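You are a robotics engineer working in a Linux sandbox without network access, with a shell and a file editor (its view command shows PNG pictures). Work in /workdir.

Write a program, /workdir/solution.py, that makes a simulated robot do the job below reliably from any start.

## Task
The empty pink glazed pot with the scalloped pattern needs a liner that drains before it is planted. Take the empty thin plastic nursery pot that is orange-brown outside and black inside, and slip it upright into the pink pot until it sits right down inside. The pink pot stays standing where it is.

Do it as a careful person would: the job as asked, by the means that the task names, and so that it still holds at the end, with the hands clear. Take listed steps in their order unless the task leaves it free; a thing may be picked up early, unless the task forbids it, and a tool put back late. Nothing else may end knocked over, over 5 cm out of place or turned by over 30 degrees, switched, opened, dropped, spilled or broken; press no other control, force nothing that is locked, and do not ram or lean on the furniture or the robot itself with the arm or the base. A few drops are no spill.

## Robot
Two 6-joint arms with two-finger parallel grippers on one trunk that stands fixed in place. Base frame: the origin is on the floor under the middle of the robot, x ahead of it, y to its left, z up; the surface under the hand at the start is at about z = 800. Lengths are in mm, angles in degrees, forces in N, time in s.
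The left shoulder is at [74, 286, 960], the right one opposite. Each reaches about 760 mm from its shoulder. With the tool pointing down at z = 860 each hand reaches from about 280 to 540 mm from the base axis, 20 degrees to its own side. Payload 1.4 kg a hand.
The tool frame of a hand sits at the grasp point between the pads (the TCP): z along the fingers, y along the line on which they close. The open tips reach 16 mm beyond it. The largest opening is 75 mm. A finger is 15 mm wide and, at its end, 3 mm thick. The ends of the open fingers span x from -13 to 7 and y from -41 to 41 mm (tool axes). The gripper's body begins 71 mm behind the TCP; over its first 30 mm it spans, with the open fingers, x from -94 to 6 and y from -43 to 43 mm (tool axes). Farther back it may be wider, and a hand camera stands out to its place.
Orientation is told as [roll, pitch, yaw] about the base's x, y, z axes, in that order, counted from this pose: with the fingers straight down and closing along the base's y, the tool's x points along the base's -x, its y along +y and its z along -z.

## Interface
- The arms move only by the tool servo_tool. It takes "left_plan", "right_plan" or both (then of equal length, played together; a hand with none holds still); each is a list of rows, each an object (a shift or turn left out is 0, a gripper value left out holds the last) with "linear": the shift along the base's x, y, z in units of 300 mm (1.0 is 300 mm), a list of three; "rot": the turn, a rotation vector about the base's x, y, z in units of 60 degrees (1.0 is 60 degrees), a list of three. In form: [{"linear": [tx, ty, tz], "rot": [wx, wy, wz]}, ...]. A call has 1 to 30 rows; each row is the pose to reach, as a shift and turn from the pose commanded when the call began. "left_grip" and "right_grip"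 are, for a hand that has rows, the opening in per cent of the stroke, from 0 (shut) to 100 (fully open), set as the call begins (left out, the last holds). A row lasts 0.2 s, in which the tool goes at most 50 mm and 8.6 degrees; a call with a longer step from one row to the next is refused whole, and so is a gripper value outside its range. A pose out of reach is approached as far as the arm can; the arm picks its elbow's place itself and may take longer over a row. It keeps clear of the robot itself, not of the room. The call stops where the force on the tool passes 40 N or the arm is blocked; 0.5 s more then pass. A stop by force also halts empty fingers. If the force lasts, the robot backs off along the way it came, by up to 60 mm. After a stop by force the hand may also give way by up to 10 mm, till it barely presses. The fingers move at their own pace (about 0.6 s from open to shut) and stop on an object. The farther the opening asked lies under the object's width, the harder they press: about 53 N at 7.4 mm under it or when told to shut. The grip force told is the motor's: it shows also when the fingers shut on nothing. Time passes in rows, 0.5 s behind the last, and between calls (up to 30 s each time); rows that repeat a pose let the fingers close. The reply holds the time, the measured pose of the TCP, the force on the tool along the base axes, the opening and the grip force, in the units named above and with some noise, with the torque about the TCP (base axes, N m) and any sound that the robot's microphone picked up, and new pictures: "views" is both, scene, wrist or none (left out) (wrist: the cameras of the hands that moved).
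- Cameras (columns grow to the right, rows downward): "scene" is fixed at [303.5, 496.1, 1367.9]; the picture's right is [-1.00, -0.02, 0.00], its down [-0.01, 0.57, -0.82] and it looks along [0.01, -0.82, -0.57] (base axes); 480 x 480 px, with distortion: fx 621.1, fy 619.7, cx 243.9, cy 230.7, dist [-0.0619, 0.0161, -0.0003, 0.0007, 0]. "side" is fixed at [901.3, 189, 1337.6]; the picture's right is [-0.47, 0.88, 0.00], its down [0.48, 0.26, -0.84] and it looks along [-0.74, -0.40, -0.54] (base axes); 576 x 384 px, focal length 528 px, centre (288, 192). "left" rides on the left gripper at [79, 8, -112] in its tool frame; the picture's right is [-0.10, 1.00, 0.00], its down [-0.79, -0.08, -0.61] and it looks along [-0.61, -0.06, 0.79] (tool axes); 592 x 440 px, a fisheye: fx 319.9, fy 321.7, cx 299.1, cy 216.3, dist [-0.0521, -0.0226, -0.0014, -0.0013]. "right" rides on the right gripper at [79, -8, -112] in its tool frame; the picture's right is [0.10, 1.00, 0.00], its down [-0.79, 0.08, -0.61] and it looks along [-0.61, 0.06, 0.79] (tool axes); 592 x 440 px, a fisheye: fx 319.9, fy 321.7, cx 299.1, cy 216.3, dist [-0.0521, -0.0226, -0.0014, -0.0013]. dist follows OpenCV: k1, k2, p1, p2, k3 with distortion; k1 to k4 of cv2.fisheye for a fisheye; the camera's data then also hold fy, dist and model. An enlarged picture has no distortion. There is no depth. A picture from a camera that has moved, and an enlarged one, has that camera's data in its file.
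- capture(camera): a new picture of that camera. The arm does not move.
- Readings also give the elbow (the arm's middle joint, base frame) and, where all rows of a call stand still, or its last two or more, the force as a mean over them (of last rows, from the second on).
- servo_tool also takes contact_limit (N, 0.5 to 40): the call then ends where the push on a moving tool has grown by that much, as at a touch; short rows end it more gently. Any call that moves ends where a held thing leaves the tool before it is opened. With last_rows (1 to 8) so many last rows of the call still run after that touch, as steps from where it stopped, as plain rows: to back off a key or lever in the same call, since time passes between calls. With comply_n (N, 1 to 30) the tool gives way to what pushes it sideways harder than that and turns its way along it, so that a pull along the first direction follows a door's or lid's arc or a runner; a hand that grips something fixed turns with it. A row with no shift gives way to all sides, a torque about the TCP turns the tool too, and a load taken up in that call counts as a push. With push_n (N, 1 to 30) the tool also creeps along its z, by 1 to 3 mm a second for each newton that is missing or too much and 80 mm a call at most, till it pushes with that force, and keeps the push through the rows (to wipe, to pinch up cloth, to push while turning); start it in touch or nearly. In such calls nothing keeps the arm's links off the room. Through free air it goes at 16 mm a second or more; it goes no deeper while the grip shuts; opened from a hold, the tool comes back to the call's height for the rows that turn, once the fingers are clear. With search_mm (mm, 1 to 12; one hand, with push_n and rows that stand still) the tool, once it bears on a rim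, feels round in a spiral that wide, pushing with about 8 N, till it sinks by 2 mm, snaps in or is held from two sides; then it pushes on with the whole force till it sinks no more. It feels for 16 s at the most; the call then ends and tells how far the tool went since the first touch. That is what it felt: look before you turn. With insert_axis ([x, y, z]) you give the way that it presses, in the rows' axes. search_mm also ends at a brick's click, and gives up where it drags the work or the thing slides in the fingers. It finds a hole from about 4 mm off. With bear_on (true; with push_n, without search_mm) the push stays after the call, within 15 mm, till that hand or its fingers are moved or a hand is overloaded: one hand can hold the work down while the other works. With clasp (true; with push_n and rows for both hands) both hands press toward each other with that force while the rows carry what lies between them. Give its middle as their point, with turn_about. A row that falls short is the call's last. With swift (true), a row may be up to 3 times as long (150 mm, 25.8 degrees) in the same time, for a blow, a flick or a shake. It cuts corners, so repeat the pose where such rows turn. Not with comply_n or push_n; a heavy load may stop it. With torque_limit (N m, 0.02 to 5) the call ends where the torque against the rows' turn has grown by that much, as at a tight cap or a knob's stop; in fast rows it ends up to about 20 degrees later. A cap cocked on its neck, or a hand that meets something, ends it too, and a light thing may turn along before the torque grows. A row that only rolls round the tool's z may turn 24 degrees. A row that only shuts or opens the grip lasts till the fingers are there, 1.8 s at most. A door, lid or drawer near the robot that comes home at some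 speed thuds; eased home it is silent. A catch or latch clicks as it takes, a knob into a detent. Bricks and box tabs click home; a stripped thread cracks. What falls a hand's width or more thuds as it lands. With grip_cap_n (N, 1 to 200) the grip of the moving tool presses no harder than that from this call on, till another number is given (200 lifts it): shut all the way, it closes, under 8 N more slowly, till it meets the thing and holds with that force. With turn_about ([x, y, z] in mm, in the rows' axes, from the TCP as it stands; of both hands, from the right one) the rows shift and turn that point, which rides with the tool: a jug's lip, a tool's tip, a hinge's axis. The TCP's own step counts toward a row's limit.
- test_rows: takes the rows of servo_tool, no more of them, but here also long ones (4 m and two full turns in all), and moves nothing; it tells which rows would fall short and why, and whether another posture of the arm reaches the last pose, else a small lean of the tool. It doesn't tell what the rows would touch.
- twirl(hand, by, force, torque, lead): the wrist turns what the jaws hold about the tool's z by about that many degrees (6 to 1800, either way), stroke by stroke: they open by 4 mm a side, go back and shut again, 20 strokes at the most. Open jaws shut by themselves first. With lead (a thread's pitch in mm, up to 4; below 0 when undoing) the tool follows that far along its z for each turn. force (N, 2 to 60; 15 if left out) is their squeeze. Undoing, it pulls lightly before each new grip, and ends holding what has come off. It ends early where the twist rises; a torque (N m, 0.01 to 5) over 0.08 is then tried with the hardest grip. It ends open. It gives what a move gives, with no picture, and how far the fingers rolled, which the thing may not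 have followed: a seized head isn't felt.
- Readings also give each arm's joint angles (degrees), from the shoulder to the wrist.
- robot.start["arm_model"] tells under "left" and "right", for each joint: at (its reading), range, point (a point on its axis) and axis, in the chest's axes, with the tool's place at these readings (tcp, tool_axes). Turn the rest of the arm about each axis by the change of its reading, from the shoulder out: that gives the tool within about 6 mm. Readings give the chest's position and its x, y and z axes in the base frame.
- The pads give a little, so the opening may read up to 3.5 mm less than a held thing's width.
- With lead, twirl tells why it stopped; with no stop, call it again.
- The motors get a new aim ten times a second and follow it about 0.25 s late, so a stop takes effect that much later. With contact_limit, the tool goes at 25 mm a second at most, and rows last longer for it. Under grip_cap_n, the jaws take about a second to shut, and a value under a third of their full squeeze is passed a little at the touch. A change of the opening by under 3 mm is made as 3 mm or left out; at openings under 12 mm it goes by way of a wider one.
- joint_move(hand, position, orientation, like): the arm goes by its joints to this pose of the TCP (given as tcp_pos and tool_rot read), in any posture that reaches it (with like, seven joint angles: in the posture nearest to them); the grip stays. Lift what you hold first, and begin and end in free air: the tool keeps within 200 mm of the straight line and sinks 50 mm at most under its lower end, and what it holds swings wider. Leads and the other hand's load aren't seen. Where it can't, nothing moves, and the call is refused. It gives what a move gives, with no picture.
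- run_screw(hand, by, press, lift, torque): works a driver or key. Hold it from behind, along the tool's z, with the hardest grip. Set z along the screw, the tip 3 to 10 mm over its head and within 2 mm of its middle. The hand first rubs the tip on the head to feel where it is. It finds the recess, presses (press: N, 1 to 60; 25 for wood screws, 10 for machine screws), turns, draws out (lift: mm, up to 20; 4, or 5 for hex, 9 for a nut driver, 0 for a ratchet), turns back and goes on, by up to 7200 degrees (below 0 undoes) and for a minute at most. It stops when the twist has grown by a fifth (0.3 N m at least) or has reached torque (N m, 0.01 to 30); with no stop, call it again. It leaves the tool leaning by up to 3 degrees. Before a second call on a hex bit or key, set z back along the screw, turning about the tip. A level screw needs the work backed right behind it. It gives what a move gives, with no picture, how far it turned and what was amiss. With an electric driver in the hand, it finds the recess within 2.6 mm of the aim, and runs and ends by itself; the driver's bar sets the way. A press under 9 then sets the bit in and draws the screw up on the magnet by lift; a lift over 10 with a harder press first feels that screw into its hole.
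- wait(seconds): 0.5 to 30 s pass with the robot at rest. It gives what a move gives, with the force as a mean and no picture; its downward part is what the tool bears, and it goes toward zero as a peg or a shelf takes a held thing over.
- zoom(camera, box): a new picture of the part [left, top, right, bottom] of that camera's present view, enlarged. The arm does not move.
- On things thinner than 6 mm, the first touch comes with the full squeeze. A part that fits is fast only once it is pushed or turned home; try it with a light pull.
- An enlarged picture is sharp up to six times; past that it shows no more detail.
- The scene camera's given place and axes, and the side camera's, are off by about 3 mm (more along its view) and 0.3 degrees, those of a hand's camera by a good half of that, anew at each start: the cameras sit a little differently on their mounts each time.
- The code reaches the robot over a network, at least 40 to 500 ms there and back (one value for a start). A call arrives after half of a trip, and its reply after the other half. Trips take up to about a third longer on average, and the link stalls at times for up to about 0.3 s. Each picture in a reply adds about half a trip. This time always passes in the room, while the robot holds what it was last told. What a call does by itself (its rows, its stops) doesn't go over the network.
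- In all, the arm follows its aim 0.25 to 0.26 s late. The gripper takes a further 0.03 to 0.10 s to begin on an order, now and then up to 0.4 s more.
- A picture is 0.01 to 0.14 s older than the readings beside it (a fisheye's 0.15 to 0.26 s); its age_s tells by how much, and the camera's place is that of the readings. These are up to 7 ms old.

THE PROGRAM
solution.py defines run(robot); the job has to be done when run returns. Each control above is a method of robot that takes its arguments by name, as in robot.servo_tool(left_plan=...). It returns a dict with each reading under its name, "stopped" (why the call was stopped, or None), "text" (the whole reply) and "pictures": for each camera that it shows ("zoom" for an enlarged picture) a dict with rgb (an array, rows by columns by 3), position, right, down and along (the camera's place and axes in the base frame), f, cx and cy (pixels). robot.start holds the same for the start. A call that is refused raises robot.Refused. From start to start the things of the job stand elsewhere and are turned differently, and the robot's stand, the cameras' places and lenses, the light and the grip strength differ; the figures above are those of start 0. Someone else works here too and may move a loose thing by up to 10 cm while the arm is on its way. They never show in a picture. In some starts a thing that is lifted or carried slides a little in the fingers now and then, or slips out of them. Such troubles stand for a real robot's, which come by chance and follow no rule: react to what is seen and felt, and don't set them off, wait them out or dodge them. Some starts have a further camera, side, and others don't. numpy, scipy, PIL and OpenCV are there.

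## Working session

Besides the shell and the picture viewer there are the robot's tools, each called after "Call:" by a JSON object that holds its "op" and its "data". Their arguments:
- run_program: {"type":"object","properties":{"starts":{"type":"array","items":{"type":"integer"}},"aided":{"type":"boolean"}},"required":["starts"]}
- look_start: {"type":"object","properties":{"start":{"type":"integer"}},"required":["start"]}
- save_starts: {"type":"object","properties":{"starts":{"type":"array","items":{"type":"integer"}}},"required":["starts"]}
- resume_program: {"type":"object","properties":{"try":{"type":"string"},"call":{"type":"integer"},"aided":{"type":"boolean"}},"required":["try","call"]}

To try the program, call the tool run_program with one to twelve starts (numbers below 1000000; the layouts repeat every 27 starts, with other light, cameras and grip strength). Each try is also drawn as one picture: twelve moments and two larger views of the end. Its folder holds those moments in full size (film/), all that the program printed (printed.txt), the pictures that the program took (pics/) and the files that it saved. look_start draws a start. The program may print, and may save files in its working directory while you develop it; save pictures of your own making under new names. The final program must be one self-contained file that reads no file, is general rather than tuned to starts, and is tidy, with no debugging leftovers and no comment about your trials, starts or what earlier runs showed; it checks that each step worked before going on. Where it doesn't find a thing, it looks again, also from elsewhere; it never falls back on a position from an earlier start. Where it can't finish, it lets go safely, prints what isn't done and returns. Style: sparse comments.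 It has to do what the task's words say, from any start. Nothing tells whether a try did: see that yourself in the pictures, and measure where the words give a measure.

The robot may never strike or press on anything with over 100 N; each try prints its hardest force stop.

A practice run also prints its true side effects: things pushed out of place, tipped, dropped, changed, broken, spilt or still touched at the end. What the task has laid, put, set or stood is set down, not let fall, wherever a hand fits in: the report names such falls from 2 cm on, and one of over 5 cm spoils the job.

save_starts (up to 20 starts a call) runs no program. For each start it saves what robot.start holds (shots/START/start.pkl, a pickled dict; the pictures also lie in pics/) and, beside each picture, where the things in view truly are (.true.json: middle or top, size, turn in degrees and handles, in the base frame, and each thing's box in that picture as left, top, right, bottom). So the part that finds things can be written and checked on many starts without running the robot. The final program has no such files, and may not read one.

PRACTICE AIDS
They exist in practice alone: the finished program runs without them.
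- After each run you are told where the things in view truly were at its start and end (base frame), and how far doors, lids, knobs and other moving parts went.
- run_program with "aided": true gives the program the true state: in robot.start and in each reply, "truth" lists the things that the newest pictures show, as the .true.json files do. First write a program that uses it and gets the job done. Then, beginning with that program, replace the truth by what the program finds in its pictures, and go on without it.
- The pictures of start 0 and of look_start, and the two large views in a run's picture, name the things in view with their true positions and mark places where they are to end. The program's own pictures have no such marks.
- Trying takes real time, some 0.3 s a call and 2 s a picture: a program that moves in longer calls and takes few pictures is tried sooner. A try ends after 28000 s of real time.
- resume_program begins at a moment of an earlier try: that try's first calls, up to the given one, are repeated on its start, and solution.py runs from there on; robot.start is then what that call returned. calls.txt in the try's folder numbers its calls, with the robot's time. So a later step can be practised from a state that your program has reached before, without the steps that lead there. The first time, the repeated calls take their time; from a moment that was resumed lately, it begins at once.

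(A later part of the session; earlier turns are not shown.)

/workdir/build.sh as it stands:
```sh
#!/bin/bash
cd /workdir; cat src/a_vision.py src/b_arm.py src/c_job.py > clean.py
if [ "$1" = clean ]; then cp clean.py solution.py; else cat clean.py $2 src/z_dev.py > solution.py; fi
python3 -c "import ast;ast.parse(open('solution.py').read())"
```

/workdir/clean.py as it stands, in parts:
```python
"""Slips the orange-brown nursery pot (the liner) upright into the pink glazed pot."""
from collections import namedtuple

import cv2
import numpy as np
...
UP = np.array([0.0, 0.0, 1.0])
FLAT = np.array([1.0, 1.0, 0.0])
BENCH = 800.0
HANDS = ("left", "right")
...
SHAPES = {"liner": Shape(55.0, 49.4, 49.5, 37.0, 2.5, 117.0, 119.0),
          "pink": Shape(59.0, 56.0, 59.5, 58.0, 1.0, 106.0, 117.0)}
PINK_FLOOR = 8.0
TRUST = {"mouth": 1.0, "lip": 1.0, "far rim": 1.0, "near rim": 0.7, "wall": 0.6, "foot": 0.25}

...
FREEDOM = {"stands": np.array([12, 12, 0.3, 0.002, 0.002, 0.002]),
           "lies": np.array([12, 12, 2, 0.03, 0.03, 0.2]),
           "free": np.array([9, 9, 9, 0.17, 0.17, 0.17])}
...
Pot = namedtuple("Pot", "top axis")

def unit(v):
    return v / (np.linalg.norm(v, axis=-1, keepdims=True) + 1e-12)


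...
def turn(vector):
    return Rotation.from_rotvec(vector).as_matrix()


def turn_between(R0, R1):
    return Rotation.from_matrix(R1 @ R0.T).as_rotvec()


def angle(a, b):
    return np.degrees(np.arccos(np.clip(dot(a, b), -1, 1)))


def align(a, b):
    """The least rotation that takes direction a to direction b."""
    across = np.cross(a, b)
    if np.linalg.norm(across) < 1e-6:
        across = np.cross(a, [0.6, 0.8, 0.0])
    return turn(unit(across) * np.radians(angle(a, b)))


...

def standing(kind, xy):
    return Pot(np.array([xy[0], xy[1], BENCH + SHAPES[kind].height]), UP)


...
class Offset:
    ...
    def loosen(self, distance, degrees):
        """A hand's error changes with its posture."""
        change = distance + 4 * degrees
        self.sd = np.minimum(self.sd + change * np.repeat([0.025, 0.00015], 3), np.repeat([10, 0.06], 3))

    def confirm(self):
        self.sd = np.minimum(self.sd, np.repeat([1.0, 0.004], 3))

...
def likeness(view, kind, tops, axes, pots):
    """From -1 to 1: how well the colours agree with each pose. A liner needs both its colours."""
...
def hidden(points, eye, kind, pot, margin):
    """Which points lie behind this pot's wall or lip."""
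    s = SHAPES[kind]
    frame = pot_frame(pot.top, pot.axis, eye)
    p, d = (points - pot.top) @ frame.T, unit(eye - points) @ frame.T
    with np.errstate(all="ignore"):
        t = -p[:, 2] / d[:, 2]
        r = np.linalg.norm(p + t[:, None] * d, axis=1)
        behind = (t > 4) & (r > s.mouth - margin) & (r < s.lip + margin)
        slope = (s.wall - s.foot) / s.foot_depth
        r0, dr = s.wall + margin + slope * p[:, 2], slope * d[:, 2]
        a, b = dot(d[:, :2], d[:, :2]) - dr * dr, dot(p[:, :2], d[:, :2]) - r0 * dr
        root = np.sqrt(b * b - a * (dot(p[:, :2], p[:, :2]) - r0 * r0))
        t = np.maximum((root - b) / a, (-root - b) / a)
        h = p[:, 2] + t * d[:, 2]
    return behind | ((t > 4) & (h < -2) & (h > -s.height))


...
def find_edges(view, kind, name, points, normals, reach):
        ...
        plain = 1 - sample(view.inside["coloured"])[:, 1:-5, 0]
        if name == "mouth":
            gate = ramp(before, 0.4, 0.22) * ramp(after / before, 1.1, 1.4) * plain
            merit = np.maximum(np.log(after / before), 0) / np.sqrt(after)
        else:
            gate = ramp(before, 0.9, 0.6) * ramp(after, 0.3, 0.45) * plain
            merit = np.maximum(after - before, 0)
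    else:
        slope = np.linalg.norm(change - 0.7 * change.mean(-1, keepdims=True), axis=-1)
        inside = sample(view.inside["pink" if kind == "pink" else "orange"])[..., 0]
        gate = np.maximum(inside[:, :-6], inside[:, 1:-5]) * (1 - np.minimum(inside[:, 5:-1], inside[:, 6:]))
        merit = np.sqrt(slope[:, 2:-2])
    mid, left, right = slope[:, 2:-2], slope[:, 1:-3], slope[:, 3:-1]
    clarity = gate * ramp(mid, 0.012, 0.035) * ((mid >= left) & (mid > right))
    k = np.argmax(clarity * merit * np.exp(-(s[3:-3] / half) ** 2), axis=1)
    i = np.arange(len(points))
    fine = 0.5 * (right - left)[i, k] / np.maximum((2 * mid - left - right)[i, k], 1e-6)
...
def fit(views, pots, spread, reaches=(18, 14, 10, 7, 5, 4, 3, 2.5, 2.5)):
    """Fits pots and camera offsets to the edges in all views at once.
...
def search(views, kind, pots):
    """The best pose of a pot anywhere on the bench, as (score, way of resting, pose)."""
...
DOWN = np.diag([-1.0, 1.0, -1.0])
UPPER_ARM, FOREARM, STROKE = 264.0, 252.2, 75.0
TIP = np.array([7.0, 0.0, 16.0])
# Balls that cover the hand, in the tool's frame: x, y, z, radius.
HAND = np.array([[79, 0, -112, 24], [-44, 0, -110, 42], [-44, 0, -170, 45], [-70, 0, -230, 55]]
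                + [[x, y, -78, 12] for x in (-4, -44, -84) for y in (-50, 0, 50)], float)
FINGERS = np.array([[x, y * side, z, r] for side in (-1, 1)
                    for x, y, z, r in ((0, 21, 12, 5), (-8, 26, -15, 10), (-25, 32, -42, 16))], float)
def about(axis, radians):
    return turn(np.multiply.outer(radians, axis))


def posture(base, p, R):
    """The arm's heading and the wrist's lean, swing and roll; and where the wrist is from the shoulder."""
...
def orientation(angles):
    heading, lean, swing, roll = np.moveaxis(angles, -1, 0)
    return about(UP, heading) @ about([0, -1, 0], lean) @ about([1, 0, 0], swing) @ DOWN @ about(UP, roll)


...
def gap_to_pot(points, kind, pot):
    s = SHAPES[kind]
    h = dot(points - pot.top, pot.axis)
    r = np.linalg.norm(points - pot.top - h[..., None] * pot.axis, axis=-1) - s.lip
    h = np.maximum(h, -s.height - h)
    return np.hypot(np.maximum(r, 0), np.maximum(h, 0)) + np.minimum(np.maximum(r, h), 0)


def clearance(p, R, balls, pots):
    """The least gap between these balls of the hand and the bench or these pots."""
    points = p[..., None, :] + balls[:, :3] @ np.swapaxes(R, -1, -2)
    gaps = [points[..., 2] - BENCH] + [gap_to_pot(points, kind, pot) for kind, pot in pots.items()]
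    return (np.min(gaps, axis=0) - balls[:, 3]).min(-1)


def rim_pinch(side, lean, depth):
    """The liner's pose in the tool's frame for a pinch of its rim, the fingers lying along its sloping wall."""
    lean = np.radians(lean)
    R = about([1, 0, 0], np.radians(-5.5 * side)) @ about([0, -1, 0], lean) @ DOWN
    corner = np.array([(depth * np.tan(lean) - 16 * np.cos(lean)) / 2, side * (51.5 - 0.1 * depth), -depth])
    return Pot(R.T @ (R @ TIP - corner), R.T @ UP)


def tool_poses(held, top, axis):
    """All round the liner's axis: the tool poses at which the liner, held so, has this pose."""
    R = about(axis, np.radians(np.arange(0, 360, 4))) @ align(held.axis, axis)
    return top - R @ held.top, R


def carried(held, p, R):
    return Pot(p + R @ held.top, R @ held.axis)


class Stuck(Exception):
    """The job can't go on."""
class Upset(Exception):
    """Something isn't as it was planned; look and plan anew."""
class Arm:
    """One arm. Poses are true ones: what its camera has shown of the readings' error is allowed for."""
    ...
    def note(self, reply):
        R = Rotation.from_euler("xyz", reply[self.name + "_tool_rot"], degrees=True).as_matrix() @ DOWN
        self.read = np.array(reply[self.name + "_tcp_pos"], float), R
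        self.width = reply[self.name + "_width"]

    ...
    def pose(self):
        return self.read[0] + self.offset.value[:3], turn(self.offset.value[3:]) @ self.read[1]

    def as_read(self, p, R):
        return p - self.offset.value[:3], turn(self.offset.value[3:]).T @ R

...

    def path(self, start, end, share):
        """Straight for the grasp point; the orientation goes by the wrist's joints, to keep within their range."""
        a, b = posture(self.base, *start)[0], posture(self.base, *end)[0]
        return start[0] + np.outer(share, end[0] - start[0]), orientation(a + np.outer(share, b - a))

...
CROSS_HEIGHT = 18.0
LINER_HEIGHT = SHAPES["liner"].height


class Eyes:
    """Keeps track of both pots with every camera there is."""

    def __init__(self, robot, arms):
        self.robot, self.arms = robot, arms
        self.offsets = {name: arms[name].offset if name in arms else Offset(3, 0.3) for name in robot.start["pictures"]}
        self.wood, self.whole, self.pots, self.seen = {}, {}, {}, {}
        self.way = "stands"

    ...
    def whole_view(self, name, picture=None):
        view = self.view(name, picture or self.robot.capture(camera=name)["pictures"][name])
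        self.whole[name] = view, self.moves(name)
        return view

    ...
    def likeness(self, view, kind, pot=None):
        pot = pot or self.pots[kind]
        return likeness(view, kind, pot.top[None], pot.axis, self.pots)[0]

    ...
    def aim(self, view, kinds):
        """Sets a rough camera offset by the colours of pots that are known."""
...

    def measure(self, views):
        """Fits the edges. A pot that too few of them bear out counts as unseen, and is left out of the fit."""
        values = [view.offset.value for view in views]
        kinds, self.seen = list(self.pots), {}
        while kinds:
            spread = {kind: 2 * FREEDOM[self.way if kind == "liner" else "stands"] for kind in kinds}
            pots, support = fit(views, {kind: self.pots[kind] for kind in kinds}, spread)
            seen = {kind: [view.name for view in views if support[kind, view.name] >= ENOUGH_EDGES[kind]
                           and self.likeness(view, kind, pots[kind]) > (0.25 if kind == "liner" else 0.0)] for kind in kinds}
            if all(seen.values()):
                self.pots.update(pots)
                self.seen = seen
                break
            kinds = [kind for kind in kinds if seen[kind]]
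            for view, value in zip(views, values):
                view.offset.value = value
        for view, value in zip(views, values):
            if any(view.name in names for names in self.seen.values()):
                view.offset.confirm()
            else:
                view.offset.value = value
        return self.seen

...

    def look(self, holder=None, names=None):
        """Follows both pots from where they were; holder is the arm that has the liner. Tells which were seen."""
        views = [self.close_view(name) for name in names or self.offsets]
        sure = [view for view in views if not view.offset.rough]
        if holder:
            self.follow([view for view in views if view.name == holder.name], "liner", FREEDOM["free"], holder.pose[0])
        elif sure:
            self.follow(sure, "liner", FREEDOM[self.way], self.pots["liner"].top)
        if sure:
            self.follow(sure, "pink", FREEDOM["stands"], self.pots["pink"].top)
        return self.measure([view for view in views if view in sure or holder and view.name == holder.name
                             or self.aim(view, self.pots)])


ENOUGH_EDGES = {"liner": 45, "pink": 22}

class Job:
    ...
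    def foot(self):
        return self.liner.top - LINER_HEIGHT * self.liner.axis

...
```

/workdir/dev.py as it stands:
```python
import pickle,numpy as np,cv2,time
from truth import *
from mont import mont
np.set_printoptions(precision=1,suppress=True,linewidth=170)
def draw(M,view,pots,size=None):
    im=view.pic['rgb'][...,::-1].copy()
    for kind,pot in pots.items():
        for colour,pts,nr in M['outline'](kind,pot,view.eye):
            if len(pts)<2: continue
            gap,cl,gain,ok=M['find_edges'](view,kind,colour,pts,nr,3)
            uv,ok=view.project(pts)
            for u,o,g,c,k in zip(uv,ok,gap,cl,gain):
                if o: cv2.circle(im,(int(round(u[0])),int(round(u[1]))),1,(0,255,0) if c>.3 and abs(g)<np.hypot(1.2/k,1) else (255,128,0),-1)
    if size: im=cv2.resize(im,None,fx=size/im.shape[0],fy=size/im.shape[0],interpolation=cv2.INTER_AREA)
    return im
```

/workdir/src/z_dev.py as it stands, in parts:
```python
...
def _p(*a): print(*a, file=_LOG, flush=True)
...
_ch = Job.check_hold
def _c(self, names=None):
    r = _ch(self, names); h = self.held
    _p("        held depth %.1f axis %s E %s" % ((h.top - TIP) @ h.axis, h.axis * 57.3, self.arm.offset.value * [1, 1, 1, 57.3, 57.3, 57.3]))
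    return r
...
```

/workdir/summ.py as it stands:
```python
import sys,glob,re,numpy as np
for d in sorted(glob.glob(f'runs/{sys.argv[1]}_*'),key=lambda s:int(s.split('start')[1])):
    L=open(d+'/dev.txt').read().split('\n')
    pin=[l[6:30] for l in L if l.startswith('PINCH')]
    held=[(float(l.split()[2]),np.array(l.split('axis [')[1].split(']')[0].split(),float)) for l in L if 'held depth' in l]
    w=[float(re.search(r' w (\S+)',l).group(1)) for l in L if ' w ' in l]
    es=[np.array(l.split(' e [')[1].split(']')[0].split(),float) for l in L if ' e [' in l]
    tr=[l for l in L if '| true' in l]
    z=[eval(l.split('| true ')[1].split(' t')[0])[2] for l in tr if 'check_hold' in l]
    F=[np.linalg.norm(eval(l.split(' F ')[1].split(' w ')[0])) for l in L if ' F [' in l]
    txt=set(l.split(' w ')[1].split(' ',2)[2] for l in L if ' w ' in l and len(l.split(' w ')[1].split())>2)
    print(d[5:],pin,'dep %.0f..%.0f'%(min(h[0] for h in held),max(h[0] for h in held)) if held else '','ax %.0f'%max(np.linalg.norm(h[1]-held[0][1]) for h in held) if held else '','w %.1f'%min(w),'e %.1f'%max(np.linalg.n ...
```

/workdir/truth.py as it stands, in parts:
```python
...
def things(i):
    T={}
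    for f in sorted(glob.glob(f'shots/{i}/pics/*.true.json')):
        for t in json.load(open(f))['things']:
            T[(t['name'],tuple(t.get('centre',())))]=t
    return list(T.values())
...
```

```bash
cd /workdir && python3 summ.py 007; cut -c1-200 runs/007_start9009/dev.txt | sed 's/check_hold<_c free//; s/check_liner_stays<pick_up//' | tail -n 22; cut -c1-200 runs/007_start7007/dev.txt | sed 's/check_hold<_c free//; s/check_liner_stays<pick_up//' | tail -n 16; head -1 runs/007_*/dev.txt | grep -c si
```

```text
007_start1001 ['left lean 30 side -1.0 ['] dep 17..22 ax 11 w 6.1 e 3.4 rel [881.0] F 12 
007_start2002 ['left lean 30 side 1.0 [-'] dep 18..19 ax 0 w 6.8 e 1.9 rel [879.0] F 11 
007_start3003 ['left lean 35 side 1.0 [-'] dep 19..20 ax 0 w 8.9 e 1.2 rel [879.0] F 8 
007_start4004 ['left lean 30 side 1.0 [-'] dep 18..19 ax 1 w 7.7 e 2.9 rel [880.0] F 10 
007_start5005 ['left lean 30 side 1.0 [-'] dep 18..19 ax 0 w 8.7 e 1.9 rel [879.0] F 8 
007_start6006 ['left lean 30 side 1.0 [-'] dep 18..18 ax 1 w 6.2 e 1.8 rel [877.0] F 14 
007_start7007 ['left lean 30 side -1.0 ['] dep 20..22 ax 3 w 7.1 e 2.1 rel [882.0] F 7 
007_start8008 ['left lean 30 side 1.0 [-'] dep 17..17 ax 0 w 8.9 e 2.4 rel [876.0] F 8 
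007_start9009 ['left lean 30 side -1.0 ['] dep 20..21 ax 2 w 6.5 e 4.0 rel [878.0] F 7 
007_start10010 ['left lean 30 side 1.0 [-'] dep 9..17 ax 17 w 6.0 e 3.5 rel [869.0] F 9 
007_start11011 ['left lean 30 side 1.0 [-'] dep 17..18 ax 0 w 6.4 e 3.0 rel [878.0] F 8 
007_start12012 ['right lean 30 side 1.0 ['] dep 17..18 ax 0 w 8.5 e 1.9 rel [877.0] F 12 
        held depth 20.9 axis [-26.6   5.8 -50.4] E [-5.4 -6.8  4.5 -1.4 -0.7  1.6]
     #40 l n7 [497.6, 120.3, 1007.0] F [2.6, 0.1, 0.9] w 6.5 56.2 
     #41 l n3 [498.2, 118.3, 999.7] F [2.3, 0.4, 2.2] w 6.5 56.6 
 49.3  seen {'pink': 'scrilesi', 'liner': 'sclesi'} L [516.7 155.5 947.3] t0 P [516.4 154.3] | true [518.0, 161.0, 946.0] t0 [518.0, 160.0] e [0.3 0.3 1.3]
        held depth 19.6 axis [-26.8   5.9 -50.3] E [-4.3 -5.3  4.9 -1.5 -1.   1.6]
     #46 l n6 [498.7, 117.7, 958.7] F [3.1, -1.7, 0.7] w 6.5 56.1 
     #47 l n2 [498.4, 118.4, 953.7] F [2.6, -1.6, -0.2] w 6.5 55.8 
 54.7  seen {'pink': 'scrilesi', 'liner': 'sclesi'} L [516.  155.2 901.1] t1 P [515.7 154.5] | true [518.0, 160.0, 900.0] t0 [518.0, 160.0] e [0.3 0.8 1.1]
        held depth 19.8 axis [-26.9   5.8 -50.3] E [-4.4 -5.8  4.6 -1.5 -1.   1.6]
     #52 l n5 [497.1, 118.1, 937.0] F [3.6, -2.1, 1.3] w 6.5 56.2 
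     #53 l n2 [497.6, 117.9, 934.8] F [2.4, -1.3, 1.1] w 6.5 55.8 
     #54 l n2 [497.4, 118.0, 930.6] F [1.6, -1.2, 0.0] w 6.5 56.1 
     #55 l n2 [497.4, 117.8, 930.7] F [-0.3, 0.3, -1.2] w 6.5 56.5 
     #56 l n2 [497.4, 117.9, 930.8] F [1.1, -0.7, -0.9] w 6.5 56.0 
     #57 l n2 [498.5, 117.2, 931.3] F [3.3, -0.6, 0.2] w 6.5 56.0 
 64.8  seen {'pink': 'scrilesi', 'liner': 'scrilesi'} L [517.  154.3 878.5] t0 P [516.2 154. ] | true [519.0, 160.0, 878.0] t0 [518.0, 160.0] e [-0.3  0.3  0.5]
        held depth 20.0 axis [-26.7   5.9 -50.3] E [-4.3 -5.7  4.  -1.5 -1.   1.6]
     #62 l n5 [500.7, 120.6, 933.1] F [4.3, -0.7, -0.7] w 28.2 0.1 
     #63 l n5 [501.2, 122.2, 973.8] F [-0.1, -0.1, -1.4] w 28.4 0.2 
     #64 l n5 [478.1, 124.4, 1014.3] F [4.2, -1.2, 0.1] w 28.4 0.0 
 72.6 find_pots<do free seen {'pink': 'scrilesi', 'liner': 'scrilesi'} L [515.5 151.7 868.9] t0 P [514.1 149.8] | true [517.0, 157.0, 867.0] t0 [516.0, 155.0] e [ 0.4 -0.   1.9]
cpu 6.736903938
 39.3  seen {'pink': 'scrilesi', 'liner': 'scrilesi'} L [462.1 179.2 948.1] t1 P [461.9 176.1] | true [460.0, 182.0, 949.0] t2 [460.0, 179.0] e [ 0.1  0.  -0.9]
        held depth 21.3 axis [-28.6   8.1 -49. ] E [ 0.2 -3.6  3.2  0.5 -1.5 -3.1]
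     #45 l n7 [441.5, 135.7, 957.8] F [3.1, -1.0, 0.1] w 7.1 54.7 
     #46 l n2 [440.0, 134.4, 953.8] F [3.2, -1.0, 0.5] w 7.1 53.8 
 43.7  seen {'pink': 'scrilesi', 'liner': 'rilesi'} L [459.9 176.4 901.3] t1 P [461.7 176. ] | true [458.0, 179.0, 902.0] t1 [460.0, 179.0] e [ 0.2  0.4 -0.7]
        held depth 21.3 axis [-28.7   8.2 -48.9] E [ 0.5 -3.6  3.   0.5 -1.4 -3.1]
     #51 l n5 [440.3, 134.6, 941.2] F [1.7, -1.0, 1.1] w 7.1 54.0 
     #52 l n3 [441.3, 133.9, 937.8] F [1.5, 0.3, 1.3] w 7.1 54.2 
     #53 l n2 [439.9, 134.5, 932.9] F [1.5, -0.1, 1.0] w 7.1 53.8 
 48.8  seen {'pink': 'scrilesi', 'liner': 'lesi'} L [460.8 176.1 880.7] t0 P [461.5 175.9] | true [459.0, 179.0, 882.0] t0 [460.0, 179.0] e [ 0.4  0.2 -1.3]
        held depth 21.4 axis [-28.7   8.2 -48.9] E [ 0.3 -3.7  3.1  0.5 -1.5 -3.1]
     #58 l n5 [442.3, 139.4, 933.6] F [-0.4, 2.2, 2.1] w 28.0 0.1 
     #59 l n5 [440.9, 140.5, 969.7] F [-0.1, 0.4, -3.1] w 28.1 0.0 
     #60 l n5 [415.6, 142.6, 1012.1] F [-2.8, 4.0, -4.2] w 28.1 0.1 
 55.3 find_pots<do free seen {'pink': 'scrilesi', 'liner': 'sclesi'} L [458.  173.5 866.7] t0 P [458.5 174.5] | true [456.0, 177.0, 867.0] t0 [457.0, 177.0] e [ 0.5 -1.  -0.3]
cpu 7.128236615
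12
```

```bash
cd /workdir && for s in 007_start10010 007_start1001 006_start16; do echo $s; grep -E "held|#" runs/$s/dev.txt | sed 's/ E .*//; s/F .* w/w/' | tail -n +5 | tr -s ' ' | paste -sd' ' | sed 's/held depth/\n  /g' | cut -c1-170; done
```

```text
007_start10010
 #9 l n2 [429.9, -27.9, 939.6] w 38.0 0.1   #14 l n3 [429.5, -27.4, 924.1] w 38.0 0.1   #15 l n3 [430.8, -28.1, 919.8] w 38.0 0.1   #16 l n2 [430.4, -28.2, 915.4] w 38.0 
   17.4 axis [-28.8 -4.6 -49.3]  #20 l n5 [429.0, -27.9, 936.5] w 6.2 53.6   
   17.3 axis [-28.8 -4.6 -49.3]  #25 l n13 [473.4, 130.8, 941.0] w 6.0 54.6   
   8.9 axis [-25.3 -20.2 -47.3]  #30 l n10 [483.3, 168.7, 1063.2] w 6.0 53.5   
   9.2 axis [-25.3 -20.3 -47.2]  #35 l n10 [506.0, 263.2, 1056.2] w 6.0 54.0   #36 l n3 [507.9, 271.3, 1059.8] w 6.0 53.9   
   8.9 axis [-25.5 -20.6 -47. ]  #41 l n7 [514.3, 268.0, 1016.3] w 6.0 53.7   #42 l n3 [515.0, 268.9, 1012.4] w 6.0 53.9   #43 l n2 [515.7, 269.0, 1010.0] w 6.0 53.9   
   8.7 axis [-25.4 -20.8 -47. ]  #48 l n6 [515.1, 268.6, 967.5] w 6.0 53.9   
   8.7 axis [-25.3 -21. -47. ]  #53 l n8 [513.4, 267.7, 937.5] w 6.0 54.1   #54 l n2 [512.5, 268.5, 931.9] w 6.0 54.1   #55 l n2 [513.4, 268.4, 932.3] w 6.0 53.5   
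   9.2 axis [-25.3 -21.2 -46.9]  #60 l n5 [514.7, 266.8, 935.6] w 28.1 0.0   #61 l n5 [513.5, 266.3, 972.6] w 28.1 0.2   #62 l n5 [493.6, 285.4, 1013.4] w 28.1 0.1 
007_start1001
 #13 l n4 [334.3, -164.4, 934.6] w 38.0 0.1   #14 l n3 [338.8, -162.9, 929.4] w 38.0 0.0   #15 l n2 [338.6, -162.9, 927.8] w 38.0 0.1   #16 l n2 [338.1, -162.6, 924.5] w 
   19.1 axis [-28.4 5.4 -49.4]  #20 l n5 [337.4, -160.7, 951.8] w 6.1 59.2   
   17.7 axis [-23.9 14.9 -49.9]  #25 l n4 [341.3, -124.2, 949.1] w 6.1 59.0   
   16.6 axis [-24. 14.8 -49.9]  #30 l n12 [335.6, -88.2, 1058.6] w 6.1 58.9   
   22.3 axis [-24.5 15.9 -49.3]  #35 l n15 [388.5, 5.0, 1052.4] w 6.1 58.8   #36 l n4 [393.8, 12.1, 1054.5] w 6.1 58.9   #37 l n2 [394.1, 12.7, 1059.8] w 6.1 59.1   
   18.4 axis [-22.2 13.5 -51.1]  #42 l n2 [393.1, 17.8, 1064.2] w 6.1 59.3   #43 l n3 [393.7, 14.6, 1056.2] w 6.1 59.0   
   18.9 axis [-22.1 11.6 -51.6]  #48 l n2 [392.3, 14.5, 1056.2] w 6.1 59.5   
   18.9 axis [-22.1 11.6 -51.6]  #53 l n7 [392.6, 11.4, 1011.4] w 6.1 58.8   #54 l n2 [393.3, 11.6, 1006.9] w 6.1 59.0   
   18.8 axis [-22.2 11.6 -51.5]  #59 l n7 [391.5, 11.0, 965.4] w 6.1 58.8   #60 l n2 [392.7, 11.6, 961.9] w 6.1 59.1   
   18.9 axis [-22.2 11.5 -51.6]  #65 l n5 [392.3, 12.0, 946.9] w 6.1 58.8   #66 l n3 [392.8, 10.4, 944.8] w 6.1 59.1   #67 l n2 [392.4, 11.4, 940.4] w 6.1 59.6   
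   18.6 axis [-22.1 11.4 -51.6]  #72 l n5 [396.4, 14.2, 940.5] w 28.1 0.1   #73 l n6 [395.6, 14.5, 980.6] w 28.1 0.1   #74 l n5 [375.4, 20.4, 1022.1] w 28.1 0.0 
006_start16
 #13 l n3 [441.1, -77.3, 934.9] w 38.0 0.1   #14 l n4 [442.1, -76.4, 922.6] w 38.0 0.1   #16 l n5 [442.2, -76.4, 922.5] w 8.3 52.0   
   14.8 axis [-28.7 -3.8 -49.4]  #18 l n5 [442.0, -76.9, 957.1] w 8.3 51.5   
   14.4 axis [-28.8 -3.8 -49.4]  #23 l n10 [407.3, 40.4, 949.2] w 7.8 52.5   
   15.2 axis [-30.7 -6. -48. ]  #28 l n9 [402.8, 47.7, 1058.7] w 7.8 52.2   
   14.8 axis [-30.7 -5.9 -48. ]  #33 l n13 [366.3, 185.2, 1057.0] w 7.8 52.1   #34 l n3 [362.8, 192.9, 1056.4] w 7.8 51.8   
   14.9 axis [-30.7 -5.9 -48. ]  #39 l n7 [362.3, 193.5, 1014.6] w 7.8 52.5   #40 l n3 [361.3, 193.8, 1008.6] w 7.8 52.1   
   14.8 axis [-30.8 -5.9 -47.9]  #45 l n7 [360.0, 193.9, 971.3] w 7.8 52.1   #46 l n3 [360.7, 193.1, 965.1] w 7.8 51.7   
   14.7 axis [-30.8 -6.1 -47.9]  #51 l n6 [359.7, 192.7, 947.4] w 7.4 51.6   #52 l n3 [360.4, 193.3, 936.6] w 7.4 51.9   
   15.5 axis [-31.3 -9.2 -47.1]  #57 l n5 [360.6, 192.4, 936.7] w 28.4 0.0   #58 l n5 [358.9, 192.9, 977.7] w 28.4 0.1   #59 l n5 [335.5, 205.9, 1018.9] w 28.4 0.0 
```

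```bash
cd /workdir && cp -r src src_v1 && python3 - <<'E'
s=open('src/a_vision.py').read()
s=s.replace("from collections import namedtuple\n","from collections import namedtuple\nfrom contextlib import suppress\n")
s=s.replace('''def turn_between(R0, R1):
    return Rotation.from_matrix(R1 @ R0.T).as_rotvec()
''','''def turn_between(R0, R1):
    return Rotation.from_matrix(R1 @ np.swapaxes(R0, -1, -2)).as_rotvec()


def degrees_between(R0, R1):
    return np.degrees(norm(turn_between(R0, R1)))
''')
s=s.replace('''def unit(v):
    return v / (np.linalg.norm(v, axis=-1, keepdims=True) + 1e-12)
''','''def norm(v):
    return np.linalg.norm(v, axis=-1)


def unit(v):
    return v / (norm(v)[..., None] + 1e-12)
''')
s=s.replace('''def standing(kind, xy):
    return Pot(np.array([xy[0], xy[1], BENCH + SHAPES[kind].height]), UP)
''','''def at_height(point, z):
    return np.array([point[0], point[1], z])
''')
s=s.replace("np.linalg.norm(across)","norm(across)").replace("np.linalg.norm(p + t[:, None] * d, axis=1)","norm(p + t[:, None] * d)").replace("np.linalg.norm(change - 0.7 * change.mean(-1, keepdims=True), axis=-1)","norm(change - 0.7 * change.mean(-1, keepdims=True))")
s=s.replace('''PINK_FLOOR = 8.0
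TRUST =''','''LINER_HEIGHT = SHAPES["liner"].height
PINK_FLOOR = BENCH + 8.0
ENOUGH_EDGES = {"liner": 45, "pink": 22}
TRUST =''')
open('src/a_vision.py','w').write(s)

s=open('src/b_arm.py').read()
i=s.index("    def path(self")
s=s[:i]+'''    def path(self, start, end, share, point=ORIGIN):
        """Straight for this point of the tool; the orientation goes by the wrist's joints, to keep in their range."""
        a, b = posture(self.base, *start)[0], posture(self.base, *end)[0]
        Rs = orientation(a + np.outer(share, b - a))
        first, last = (p + R @ point for p, R in (start, end))
        return first + np.outer(share, last - first) - Rs @ point, Rs

    def play(self, ps, Rs, opening=None):
        grip = {} if opening is None else {self.name + "_grip": 100 * opening / STROKE}
        for i in range(0, len(ps), MAX_ROWS):
            poses = list(zip(ps[i:i + MAX_ROWS], Rs[i:i + MAX_ROWS]))
            (p0, R0), before = self.command, self.read
            rows = [{"linear": ((p - p0) / 300).tolist(), "rot": (np.degrees(turn_between(R0, R)) / 60).tolist()}
                    for p, R in poses]
            try:
                reply = self.robot.servo_tool(**{self.name + "_plan": rows}, **grip)
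            except self.robot.Refused as refusal:
                raise Upset(f"a move was refused: {refusal}") from refusal
            self.note(reply)
            self.moves += 1
            self.offset.loosen(norm(self.read[0] - before[0]), degrees_between(before[1], self.read[1]))
            fell_short = reply["stopped"] or norm(poses[-1][0] - self.read[0]) > 18
            self.command = self.read if fell_short else poses[-1]
            if reply["stopped"]:
                raise Upset(f"the {self.name} arm was stopped: {reply['stopped']}")

    def steer(self, p, R, speed, point=ORIGIN, opening=None):
        """Moves the commanded pose, easing in and out."""
        ps, Rs = self.path(self.command, (p, R), np.linspace(0, 1, 21), point)
        length, swept = 20 * norm(np.diff(ps, axis=0)).max(), 20 * degrees_between(Rs[:-1], Rs[1:]).max()
        count = int(np.ceil(1.6 * max(length / (0.2 * speed), swept / 7, 0.5)))
        share = (1 - np.cos(np.pi * np.r_[np.arange(1, count + 1) / count, 1])) / 2
        self.play(*self.path(self.command, (p, R), share, point), opening)

    def go(self, p, R, speed=160, within=None, point=ORIGIN, opening=None):
        """Goes to a true pose. With within (mm) it stops short, then creeps till the readings are that near."""
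        p, R = self.as_read(p, R)
        if within is None:
            self.steer(p, R, speed, point, opening)
            return
        if norm(p - self.read[0]) > 20 or degrees_between(self.read[1], R) > 8:
            self.steer(p - 7 * unit(p - self.read[0]), R, speed, point, opening)
        for _ in range(6):
            error, twist = p - self.read[0], turn_between(self.read[1], R)
            if norm(error) < within and norm(twist) < 0.03:
                break
            self.steer(self.command[0] + 0.85 * error, turn(0.7 * twist) @ self.command[1], 40)

    def grip(self, opening):
        p, R = self.command
        self.play([p] * 5, [R] * 5, opening)
'''
s=s.replace("UPPER_ARM, FOREARM, STROKE = 264.0, 252.2, 75.0\n","UPPER_ARM, FOREARM, STROKE = 264.0, 252.2, 75.0\nMAX_ROWS = 30\nORIGIN = np.zeros(3)\n")
s=s.replace("np.linalg.norm(points - pot.top - h[..., None] * pot.axis, axis=-1)","norm(points - pot.top - h[..., None] * pot.axis)")
s=s.replace('''def carried(held''','''def foot(liner):
    return liner.top - LINER_HEIGHT * liner.axis


def carried(held''')
open('src/b_arm.py','w').write(s)

s=open('src/c_job.py').read()
eyes=s[s.index("class Eyes"):s.index("ENOUGH_EDGES = ")].rstrip()
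open('src/a2_eyes.py','w').write("\n\n"+eyes+"\n")
E
cat > src/c_job.py <<'E'


# ---------------------------------------------------------------- the job

PINCH_OPENING, RELEASE_OPENING, EMPTY_WIDTH = 38.0, 20.0, 2.5
CARRY_HEIGHT = 30.0
STAND_OFF = 150.0
TIP_GAP = 4.0

# On the way into the pink pot: how far the foot is below its rim, the leans to choose from, the offset allowed.
Stage = namedtuple("Stage", "sunk tilts allowed")
STAGES = (Stage(-20, (0, 7, 14), 6), Stage(30, (0, 5, 10), 5), Stage(75, (0, 3), 4))


class Job:
    def __init__(self, robot):
        self.robot = robot
        self.arms = {name: Arm(robot, name) for name in HANDS}
        self.eyes = Eyes(robot, self.arms)
        self.arm = self.held = self.home = None

    @property
    def liner(self):
        return self.eyes.pots["liner"]

    @property
    def pink(self):
        return self.eyes.pots["pink"]

    @property
    def idle_arm(self):
        return next(arm for arm in self.arms.values() if arm is not self.arm)

    def do(self):
        self.find_pots(self.robot.start["pictures"])
        for _ in range(8):
            if self.is_seated():
                return
            try:
                self.pick_up()
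                self.insert()
            except Upset as upset:
                print("Starting afresh:", upset)
            self.let_go()
            if len(self.eyes.look()) < 2 or not self.is_seated():
                self.go_to_lookout(self.arm)
                self.find_pots()
        if not self.is_seated():
            raise Stuck("the nursery pot doesn't sit down in the pink pot")

    def is_seated(self):
        off = self.liner.top - at_height(self.pink.top, PINK_FLOOR + LINER_HEIGHT)
        return norm(off[:2]) < 12 and abs(off[2]) < 6 and angle(self.liner.axis, UP) < 7

    def standing_to_pink(self):
        """How far the foot is below the pink pot's rim, and the level offset of the liner's lower part from it."""
        sunk = self.pink.top[2] - foot(self.liner)[2]
        away = (foot(self.liner) - self.pink.top) * FLAT
        if norm(away) < 45:
            away += max(sunk, 0) / 2 * self.liner.axis * FLAT
        return sunk, away

    # Looking about

    def find_pots(self, pictures=None):
        if self.eyes.survey(pictures):
            return
        for variant in range(3):
            for arm in self.arms.values():
                self.go_to_lookout(arm, variant)
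            if self.eyes.survey():
                return
        raise Stuck(f"the {'nursery' if 'pink' in self.eyes.pots else 'pink'} pot can't be found")

    def go_to_lookout(self, arm, variant=0):
        """Takes an empty hand out of the way, to where its camera overlooks the work."""
        side = np.sign(arm.base[1])
        aside = np.clip(300 + max((side * pot.top[1] for pot in self.eyes.pots.values()), default=0), 430, 560)
        p = np.array([(330, aside, 1040), (420, aside - 40, 1060), (290, aside - 80, 1060)][variant]) * [1, side, 1]
        heading = np.arctan2(-p[1], 450 - p[0])
        swing, lean = (g.ravel() for g in np.meshgrid(np.radians(range(-40, 41, 5)), np.radians(range(25, 55, 5))))
        Rs = about(UP, heading + swing) @ about([0, -1, 0], lean) @ DOWN
        cost = np.abs(swing) + np.abs(lean - 0.7) + np.maximum(10 - arm.margin(p, Rs), 0)
        if norm(arm.pose[0] - p) > 25:
            self.travel(arm, p, Rs[cost.argmin()], STROKE)

    def travel(self, arm, p, R, opening):
        """Brings an empty hand to a pose, above everything on the way."""
        start = arm.pose
        room = clearance(*arm.path(start, (p, R), np.linspace(0, 1, 15)), np.r_[HAND, FINGERS], self.eyes.pots).min()
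        if room < 25 or min(p[2], start[0][2]) < BENCH + 160:
            height = max([BENCH + 190] + [pot.top[2] + 60 for pot in self.eyes.pots.values()])
            for q, Q in (start, (p, R)):
                if q[2] < height:
                    arm.go(at_height(q, height), Q)
        arm.go(p, R, speed=190, opening=opening)

    # Planning

    def best_pose(self, arm, held, point, depth=LINER_HEIGHT, tilts=(0,), need=0):
        """The tool pose that brings the liner's axis, at this depth below its rim, to point; as (cost, p, R).

        The liner is upright or, where the reach calls for it, leans toward the arm.
        """
        best = (np.inf, None, None)
        for tilt in np.radians(tilts):
            axis = np.cos(tilt) * UP - np.sin(tilt) * unit((point - arm.base) * FLAT)
            ps, Rs = tool_poses(held, point + axis * depth + SHAPES["liner"].foot * np.sin(tilt) * UP, axis)
            cost = self.pose_cost(arm, [ps], Rs, HAND, need) + 25 * tilt
            if cost.min() < best[0]:
                best = cost.min(), ps[cost.argmin()], Rs[cost.argmin()]
        return best

    def pose_cost(self, arm, places, Rs, balls, need):
        margin = np.min([arm.margin(ps, Rs) for ps in places], axis=0)
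        room = np.min([clearance(ps, Rs, balls, {"pink": self.pink}) for ps in places], axis=0)
        roll = np.degrees(posture(arm.base, places[0], Rs)[0][:, 3])
        cost = np.maximum(12 - margin, 0) + 0.3 * np.maximum(20 - room, 0) + 0.001 * roll ** 2
        return np.where((margin < need) | (room < 2), np.inf, cost)

    def insertion_cost(self, arm, held, need):
        over = self.best_pose(arm, held, self.pink.top - STAGES[0].sunk * UP, tilts=STAGES[0].tilts, need=need)
        down = self.best_pose(arm, held, at_height(self.pink.top, PINK_FLOOR + 20), need=need)
        return over[0] + down[0]

    def resting_place(self, arm, held, need):
        """Where to stand the liner, between its last place and the pink pot; as (cost, place)."""
        away = (self.home - self.pink.top) * FLAT
        options = []
        for distance in np.linspace(STAND_OFF + 10, max(STAND_OFF + 10, norm(away)), 6):
            place = at_height(self.pink.top + distance * unit(away), BENCH)
            cost = self.best_pose(arm, held, place + CARRY_HEIGHT * UP, tilts=(0, 10), need=need)[0]
            options.append((cost + 0.05 * distance, place))
        return min(options, key=lambda option: option[0])

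    def approach_way(self, R):
        return unit(self.liner.axis - 0.6 * R[..., 2])

    def choose_pinch(self):
        """The easiest pinch of the rim: the arm, the liner's pose in its hand and the tool's orientation."""
        best = (np.inf,)
        pinches = [(lean, 18) for lean in range(0, 56, 5)] + [(60, 16), (65, 14), (70, 12), (30, 10)]
        for arm in self.arms.values():
            for side in (-1, 1):
                for lean, depth in pinches:
                    held = rim_pinch(side, lean, depth)
                    ps, Rs = tool_poses(held, *self.liner)
                    places = [ps, ps + 60 * self.approach_way(Rs), ps + CARRY_HEIGHT * UP]
                    cost = self.pose_cost(arm, places, Rs, np.r_[HAND, FINGERS], need=3)
                    cost += 0.1 * abs(lean - 30) + 0.8 * max(lean - 42, 0) + 4 * (18 - depth)
                    if cost.min() < best[0]:
                        onward = self.insertion_cost(arm, held, need=6)
                        if not np.isfinite(onward):
                            onward = 60 + self.resting_place(arm, held, need=3)[0]
                        if cost.min() + onward < best[0]:
                            best = cost.min() + onward, arm, held, Rs[cost.argmin()]
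        if not np.isfinite(best[0]):
            raise Stuck("neither hand can get at the nursery pot's rim")
        return best[1:]

    # Picking up

    def pick_up(self):
        if self.home is None or norm(self.standing_to_pink()[1]) > 90:
            self.home = self.liner.top - LINER_HEIGHT / 2 * self.liner.axis
        arm, held, R = self.choose_pinch()
        self.arm = arm
        self.go_to_lookout(self.idle_arm)

        def pinch_pose(back):
            Q = align(R @ held.axis, self.liner.axis) @ R
            return self.liner.top - Q @ held.top + back * self.liner.axis, Q

        p, Q = pinch_pose(0)
        self.travel(arm, p + 70 * self.approach_way(Q), Q, PINCH_OPENING)
        self.check_liner_stays(40)
        for back, within, cameras in ((30, 4, None), (0, 2, [arm.name])):
            for _ in range(4):
                arm.go(*pinch_pose(back), speed=80, within=within)
                self.check_liner_stays(15, cameras)
                if norm(pinch_pose(back)[0] - arm.pose[0]) < within + 2:
                    break
            else:
                raise Upset("the fingers don't get to the rim")
        self.held, self.eyes.way = held, "free"
        arm.grip(0)
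        self.check_hold([arm.name])
        p, Q = arm.pose
        arm.go(p + CARRY_HEIGHT * UP, Q, speed=80)

    def check_liner_stays(self, allowed, cameras=None):
        before = self.liner
        if self.arm.name not in self.eyes.look(cameras=cameras).get("liner", ()):
            raise Upset("the hand's camera doesn't show the nursery pot where it was")
        if norm(self.liner.top - before.top) > allowed or angle(self.liner.axis, before.axis) > allowed:
            raise Upset("the nursery pot has moved")

    def check_hold(self, cameras=None):
        """Measures how the liner sits in the fingers now; tells whether the pink pot was seen too."""
        p, R = self.arm.pose
        for _ in range(2):
            if self.arm.width < EMPTY_WIDTH:
                raise Upset("the nursery pot isn't in the fingers")
            self.eyes.pots["liner"] = carried(self.held, p, R)
            seen = self.eyes.look(self.arm, cameras)
            p, R = self.arm.pose
            held = Pot(R.T @ (self.liner.top - p), R.T @ self.liner.axis)
            if "liner" in seen and gap_to_pot(TIP, "liner", held) < 3:
                self.held = held
                return "pink" in seen
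            self.arm.grip(0)
            cameras = None
        raise Upset("the nursery pot doesn't show between the fingers")

    # Carrying and putting down

    def check_both(self):
        if self.check_hold():
            return
        for variant in range(3):
            self.go_to_lookout(self.idle_arm, variant)
            if self.eyes.seek_pink() and self.check_hold():
                return
        raise Upset("the pink pot is out of sight")

    def carry(self, point, depth=LINER_HEIGHT, tilts=(0,), speed=120, within=None):
        _, p, R = self.best_pose(self.arm, self.held, point, depth, tilts)
        if p is None:
            raise Upset("the arm doesn't reach with this hold")
        self.arm.go(p, R, speed, within, foot(self.held))

    def insert(self):
        """Takes the liner into the pink pot; each step follows from a new look at both."""
        for _ in range(20):
            self.check_both()
            rim, tilt = self.pink.top, angle(self.liner.axis, UP)
            sunk, away = self.standing_to_pink()
            if sunk > -10 and norm(away) > 45:
                if not np.isfinite(self.insertion_cost(self.arm, self.held, need=1)):
                    raise Upset("this hold doesn't reach the pink pot")
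                if sunk > 50 and (tilt > 30 or abs(norm(away) - STAND_OFF) > 25):
                    self.carry(at_height(rim + STAND_OFF * unit(away), BENCH + CARRY_HEIGHT), tilts=(0, 7, 14))
                else:
                    self.carry(at_height(foot(self.liner), rim[2] - STAGES[0].sunk + 6), tilts=(0, 7, 14, 21))
                continue
            index = max(sum(sunk > stage.sunk - 12 for stage in STAGES) - 1, 0)
            index += norm(away) < STAGES[index].allowed and tilt < max(STAGES[index].tilts) + 4
            if index == len(STAGES):
                self.lower(at_height(rim, PINK_FLOOR), rim[2] + TIP_GAP)
                return
            sunk, tilts, _ = STAGES[index]
            inside = max(sunk, 0) / 2
            self.carry(rim - (sunk - inside) * UP, LINER_HEIGHT - inside, tilts, 60 if inside else 100, within=3)
        raise Upset("the nursery pot doesn't line up with the pink pot")

    def room_below(self, floor, lowest_tip):
        """How far the liner can sink till its foot is on the floor or a fingertip is at its lowest."""
        p, R = self.arm.pose
        tips = p + (TIP + np.outer([-1, 1], [0, self.arm.width / 2 + 2, 0])) @ R.T
        lowest_foot = foot(self.liner)[2] - SHAPES["liner"].foot * norm(self.liner.axis[:2])
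        return min(lowest_foot - floor, tips[:, 2].min() - lowest_tip)

    def lower(self, place, lowest_tip):
        """Lowers the liner onto place, as far as the fingers have room, and opens them."""
        for _ in range(4):
            room = self.room_below(place[2], lowest_tip)
            if room < 2.5:
                break
            self.carry(at_height(place, foot(self.liner)[2] - room), tilts=(0, 5, 10), speed=50, within=2)
            with suppress(Upset):
                self.check_hold()
            self.eyes.pots["liner"] = carried(self.held, *self.arm.pose)
            if self.arm.width < EMPTY_WIDTH:
                break
        self.held = None
        self.arm.grip(RELEASE_OPENING)
        self.eyes.pots["liner"] = Pot(at_height(foot(self.liner), place[2] + LINER_HEIGHT), UP)

    def set_down(self):
        """Leaves the liner in the pink pot if it is partly in, else stands it on the bench."""
        self.eyes.pots["liner"] = carried(self.held, *self.arm.pose)
        sunk, away = self.standing_to_pink()
        if sunk > 10 and norm(away) < 45:
            self.lower(at_height(self.pink.top, PINK_FLOOR), self.pink.top[2] + TIP_GAP)
            return
        place = self.resting_place(self.arm, self.held, need=0)[1]
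        if norm(away) < STAND_OFF - 30 and sunk < 50:
            self.carry(at_height(place, self.pink.top[2] - STAGES[0].sunk), tilts=(0, 7, 14, 21))
        self.carry(place + CARRY_HEIGHT * UP, tilts=(0, 10), within=4)
        with suppress(Upset):
            self.check_hold()
        self.eyes.pots["liner"] = carried(self.held, *self.arm.pose)
        self.lower(place, BENCH + TIP_GAP)

    def let_go(self):
        """Puts down what is still held and takes the hand clear."""
        arm = self.arm
        for _ in range(2):
            if self.held and arm.width > EMPTY_WIDTH:
                with suppress(Upset):
                    self.set_down()
        self.held = None
        if arm.width < RELEASE_OPENING - 4:
            arm.grip(RELEASE_OPENING)
        p, R = arm.pose
        way = unit(self.liner.axis + 0.3 * UP)
        for step in (45 * way, 45 * way - 50 * R[:, 2]):
            if arm.margin(p + step, R) > 0:
                arm.go(p + step, R, speed=100)


def run(robot):
    try:
        Job(robot).do()
        print("Done: the nursery pot sits in the pink pot.")
    except (Stuck, Upset) as trouble:
        print("The nursery pot has not been seated in the pink pot:", trouble)
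E
python3 - <<'E'
s=open('/workdir/src/a2_eyes.py').read()
s=s.replace("def look(self, holder=None, names=None)","def look(self, holder=None, cameras=None)").replace("for name in names or self.offsets","for name in cameras or self.offsets")
old=s[s.index("    def measure(self"):s.index("    def look(self")]
new='''    def shows(self, views, kind, pot, support):
        """The cameras that bear this pose out; none if one of them has bare bench there."""
        scores = {view.name: self.likeness(view, kind, pot) for view in views}
        if min(scores.values()) < -0.55:
            return []
        return [name for name, score in scores.items()
                if support[kind, name] >= ENOUGH_EDGES[kind] and score > (0.25 if kind == "liner" else 0.0)]

    def measure(self, views):
        """Fits the edges and tells which cameras show which pot. A pot that none shows is left out of the fit."""
        values = [view.offset.value for view in views]
        kinds, seen = list(self.pots) if views else [], {}
        while kinds:
            spread = {kind: 2 * FREEDOM[self.way if kind == "liner" else "stands"] for kind in kinds}
            pots, support = fit(views, {kind: self.pots[kind] for kind in kinds}, spread)
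            seen = {kind: names for kind in kinds if (names := self.shows(views, kind, pots[kind], support))}
            if len(seen) == len(kinds):
                self.pots.update(pots)
                break
            kinds = list(seen)
            for view, value in zip(views, values):
                view.offset.value = value
        for view, value in zip(views, values):
            if any(view.name in names for names in seen.values()):
                view.offset.confirm()
            else:
                view.offset.value = value
        return seen

    def seek_pink(self, views=None):
        """Searches the whole bench for the pink pot."""
        views = views or [self.whole_view(name) for name in self.offsets]
        for group in [[view for view in views if not view.offset.rough]] + [[view] for view in views]:
            pot = search(group, "pink", {})[2]
            if pot and max(self.likeness(view, "pink", pot) for view in group) > 0.55:
                self.pots["pink"] = pot
                return True
        return False

    def survey(self, pictures=None):
        """Searches the whole bench for both pots."""
        views = [self.whole_view(name, pictures and pictures[name]) for name in self.offsets]
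        self.pots = {}
        if not self.seek_pink(views):
            return False
        sure = [view for view in views if not view.offset.rough]
        aimed = [view for view in views if view not in sure and self.aim(view, ["pink"])]
        for group in (sure, sure + aimed, *([view] for view in views)):
            _, way, pot = search(group, "liner", self.pots)
            if pot and max(self.likeness(view, "liner", pot) for view in group) > 0.45:
                self.way, self.pots["liner"] = way, pot
                if len(self.measure(sure + [view for view in aimed if self.aim(view, self.pots)])) == 2:
                    return True
                del self.pots["liner"]
        return False

'''
s=s.replace(old,new).replace("self.wood, self.whole, self.pots, self.seen = {}, {}, {}, {}","self.wood, self.whole, self.pots = {}, {}, {}")
open('/workdir/src/a2_eyes.py','w').write(s)
E
sed -i 's#cat src/a_vision.py src/b_arm.py#cat src/a_vision.py src/a2_eyes.py src/b_arm.py#' build.sh
sed -i 's/def _c(self, names=None)/def _c(self, cameras=None)/; s/_ch(self, names)/_ch(self, cameras)/' src/z_dev.py
python3 - <<'E'
s=open('/workdir/src/z_dev.py').read()
s=s.replace('''    _p(msg)
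''','''    msg += " lk " + " ".join(k[0] + ":" + ",".join("%.1f" % self.likeness(v, k) for v in views) for k in self.pots)
    _p(msg)
''')
open('/workdir/src/z_dev.py','w').write(s)
E
./build.sh; cat > t5.py <<'E'
# planner Monte Carlo: moved pots and lying liners
from dev import *
from clean import *
import sys
class R: pass
rng=np.random.default_rng(1)
mode=sys.argv[1]; res=[]
for n in range(int(sys.argv[2])):
    i=n%27; r=R();r.start=start(i);T={t['name']:t for t in things(i)}
    j=Job(r); L=np.array(T['brown nursery pot']['centre'],float);P=np.array(T['glazed pot']['centre'],float)
    while 1:
        a=rng.uniform(0,6.283); d=np.array([np.cos(a),np.sin(a),0]); l,p=L.copy(),P.copy()
        if mode=='liner': l+=100*d
        if mode=='pink': p+=100*d
        if mode=='lie': l=L+rng.uniform(0,1)*(P-L)+rng.uniform(0,60)*d
        if norm((l-p)[:2])>(145 if mode=='lie' else 120) and min(l[0],p[0])>290: break
    j.eyes.pots={'pink':Pot(at_height(p,917),UP),'liner':Pot(at_height(l,919),UP)}
    h=0
    if mode=='lie':
        h=rng.uniform(-np.pi,np.pi);ax=np.array([np.cos(h)*.988,np.sin(h)*.988,.155]);j.eyes.pots['liner']=Pot(at_height(l,845)+ax*59.5,ax)
    j.home=l; t0=time.time()
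    try:
        a,held,Q=j.choose_pinch(); c=j.insertion_cost(a,held,1)
        out=(a.name,'lean %.0f'%np.degrees(np.arctan2(-held.axis[0],-held.axis[2])),'ins %.0f'%c, np.degrees(posture(a.base,j.liner.top-Q@held.top,Q)[0]))
        if not np.isfinite(c):
            pl=j.resting_place(a,held,0)[1]; j.eyes.pots['liner']=Pot(at_height(pl,919),UP); j.home=pl
            a,held,Q=j.choose_pinch(); c2=j.insertion_cost(a,held,1); out+=('then',a.name,'%.0f'%c2)
            k='two' if np.isfinite(c2) else 'FAIL'
        else: k='one'
    except Stuck as e: out=(); k='STUCK'
    res.append(k)
    if k in('FAIL','STUCK') or len(sys.argv)>3: print(k,l[:2],p[:2],'h %.0f'%np.degrees(h),*out,'%.1f'%(time.time()-t0))
print({k:res.count(k) for k in set(res)})
E
python3 t5.py liner 81; python3 t5.py pink 81; python3 t5.py lie 81
```

```text
{'one': 81}
{'one': 81}
STUCK [ 420.8 -150.3] [420.   2.] h 100 0.1
STUCK [437.2   4.7] [488. 163.] h 50 0.1
STUCK [440.  -38.9] [488. 163.] h 5 0.1
STUCK [507.    1.8] [520. 187.] h -10 0.1
STUCK [449.5 -30.5] [529. 139.] h 19 0.1
STUCK [453.7 -59.2] [474. 120.] h 63 0.1
STUCK [445.3  -5.3] [460. 179.] h 90 0.1
STUCK [462.9  -3.9] [473. 141.] h 89 0.1
STUCK [447.   60.9] [439. 242.] h 82 0.1
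STUCK [419.7   6.5] [438. 183.] h 1 0.1
STUCK [440.4 -50.7] [513. 189.] h 9 0.1
STUCK [462.7 -53.6] [477. 125.] h 76 0.1
STUCK [435.4 -39.1] [474. 120.] h 79 0.1
STUCK [483.4 -29.1] [473. 141.] h 74 0.1
STUCK [ 479.7 -110. ] [418. 128.] h 7 0.1
{'one': 66, 'STUCK': 15}
```

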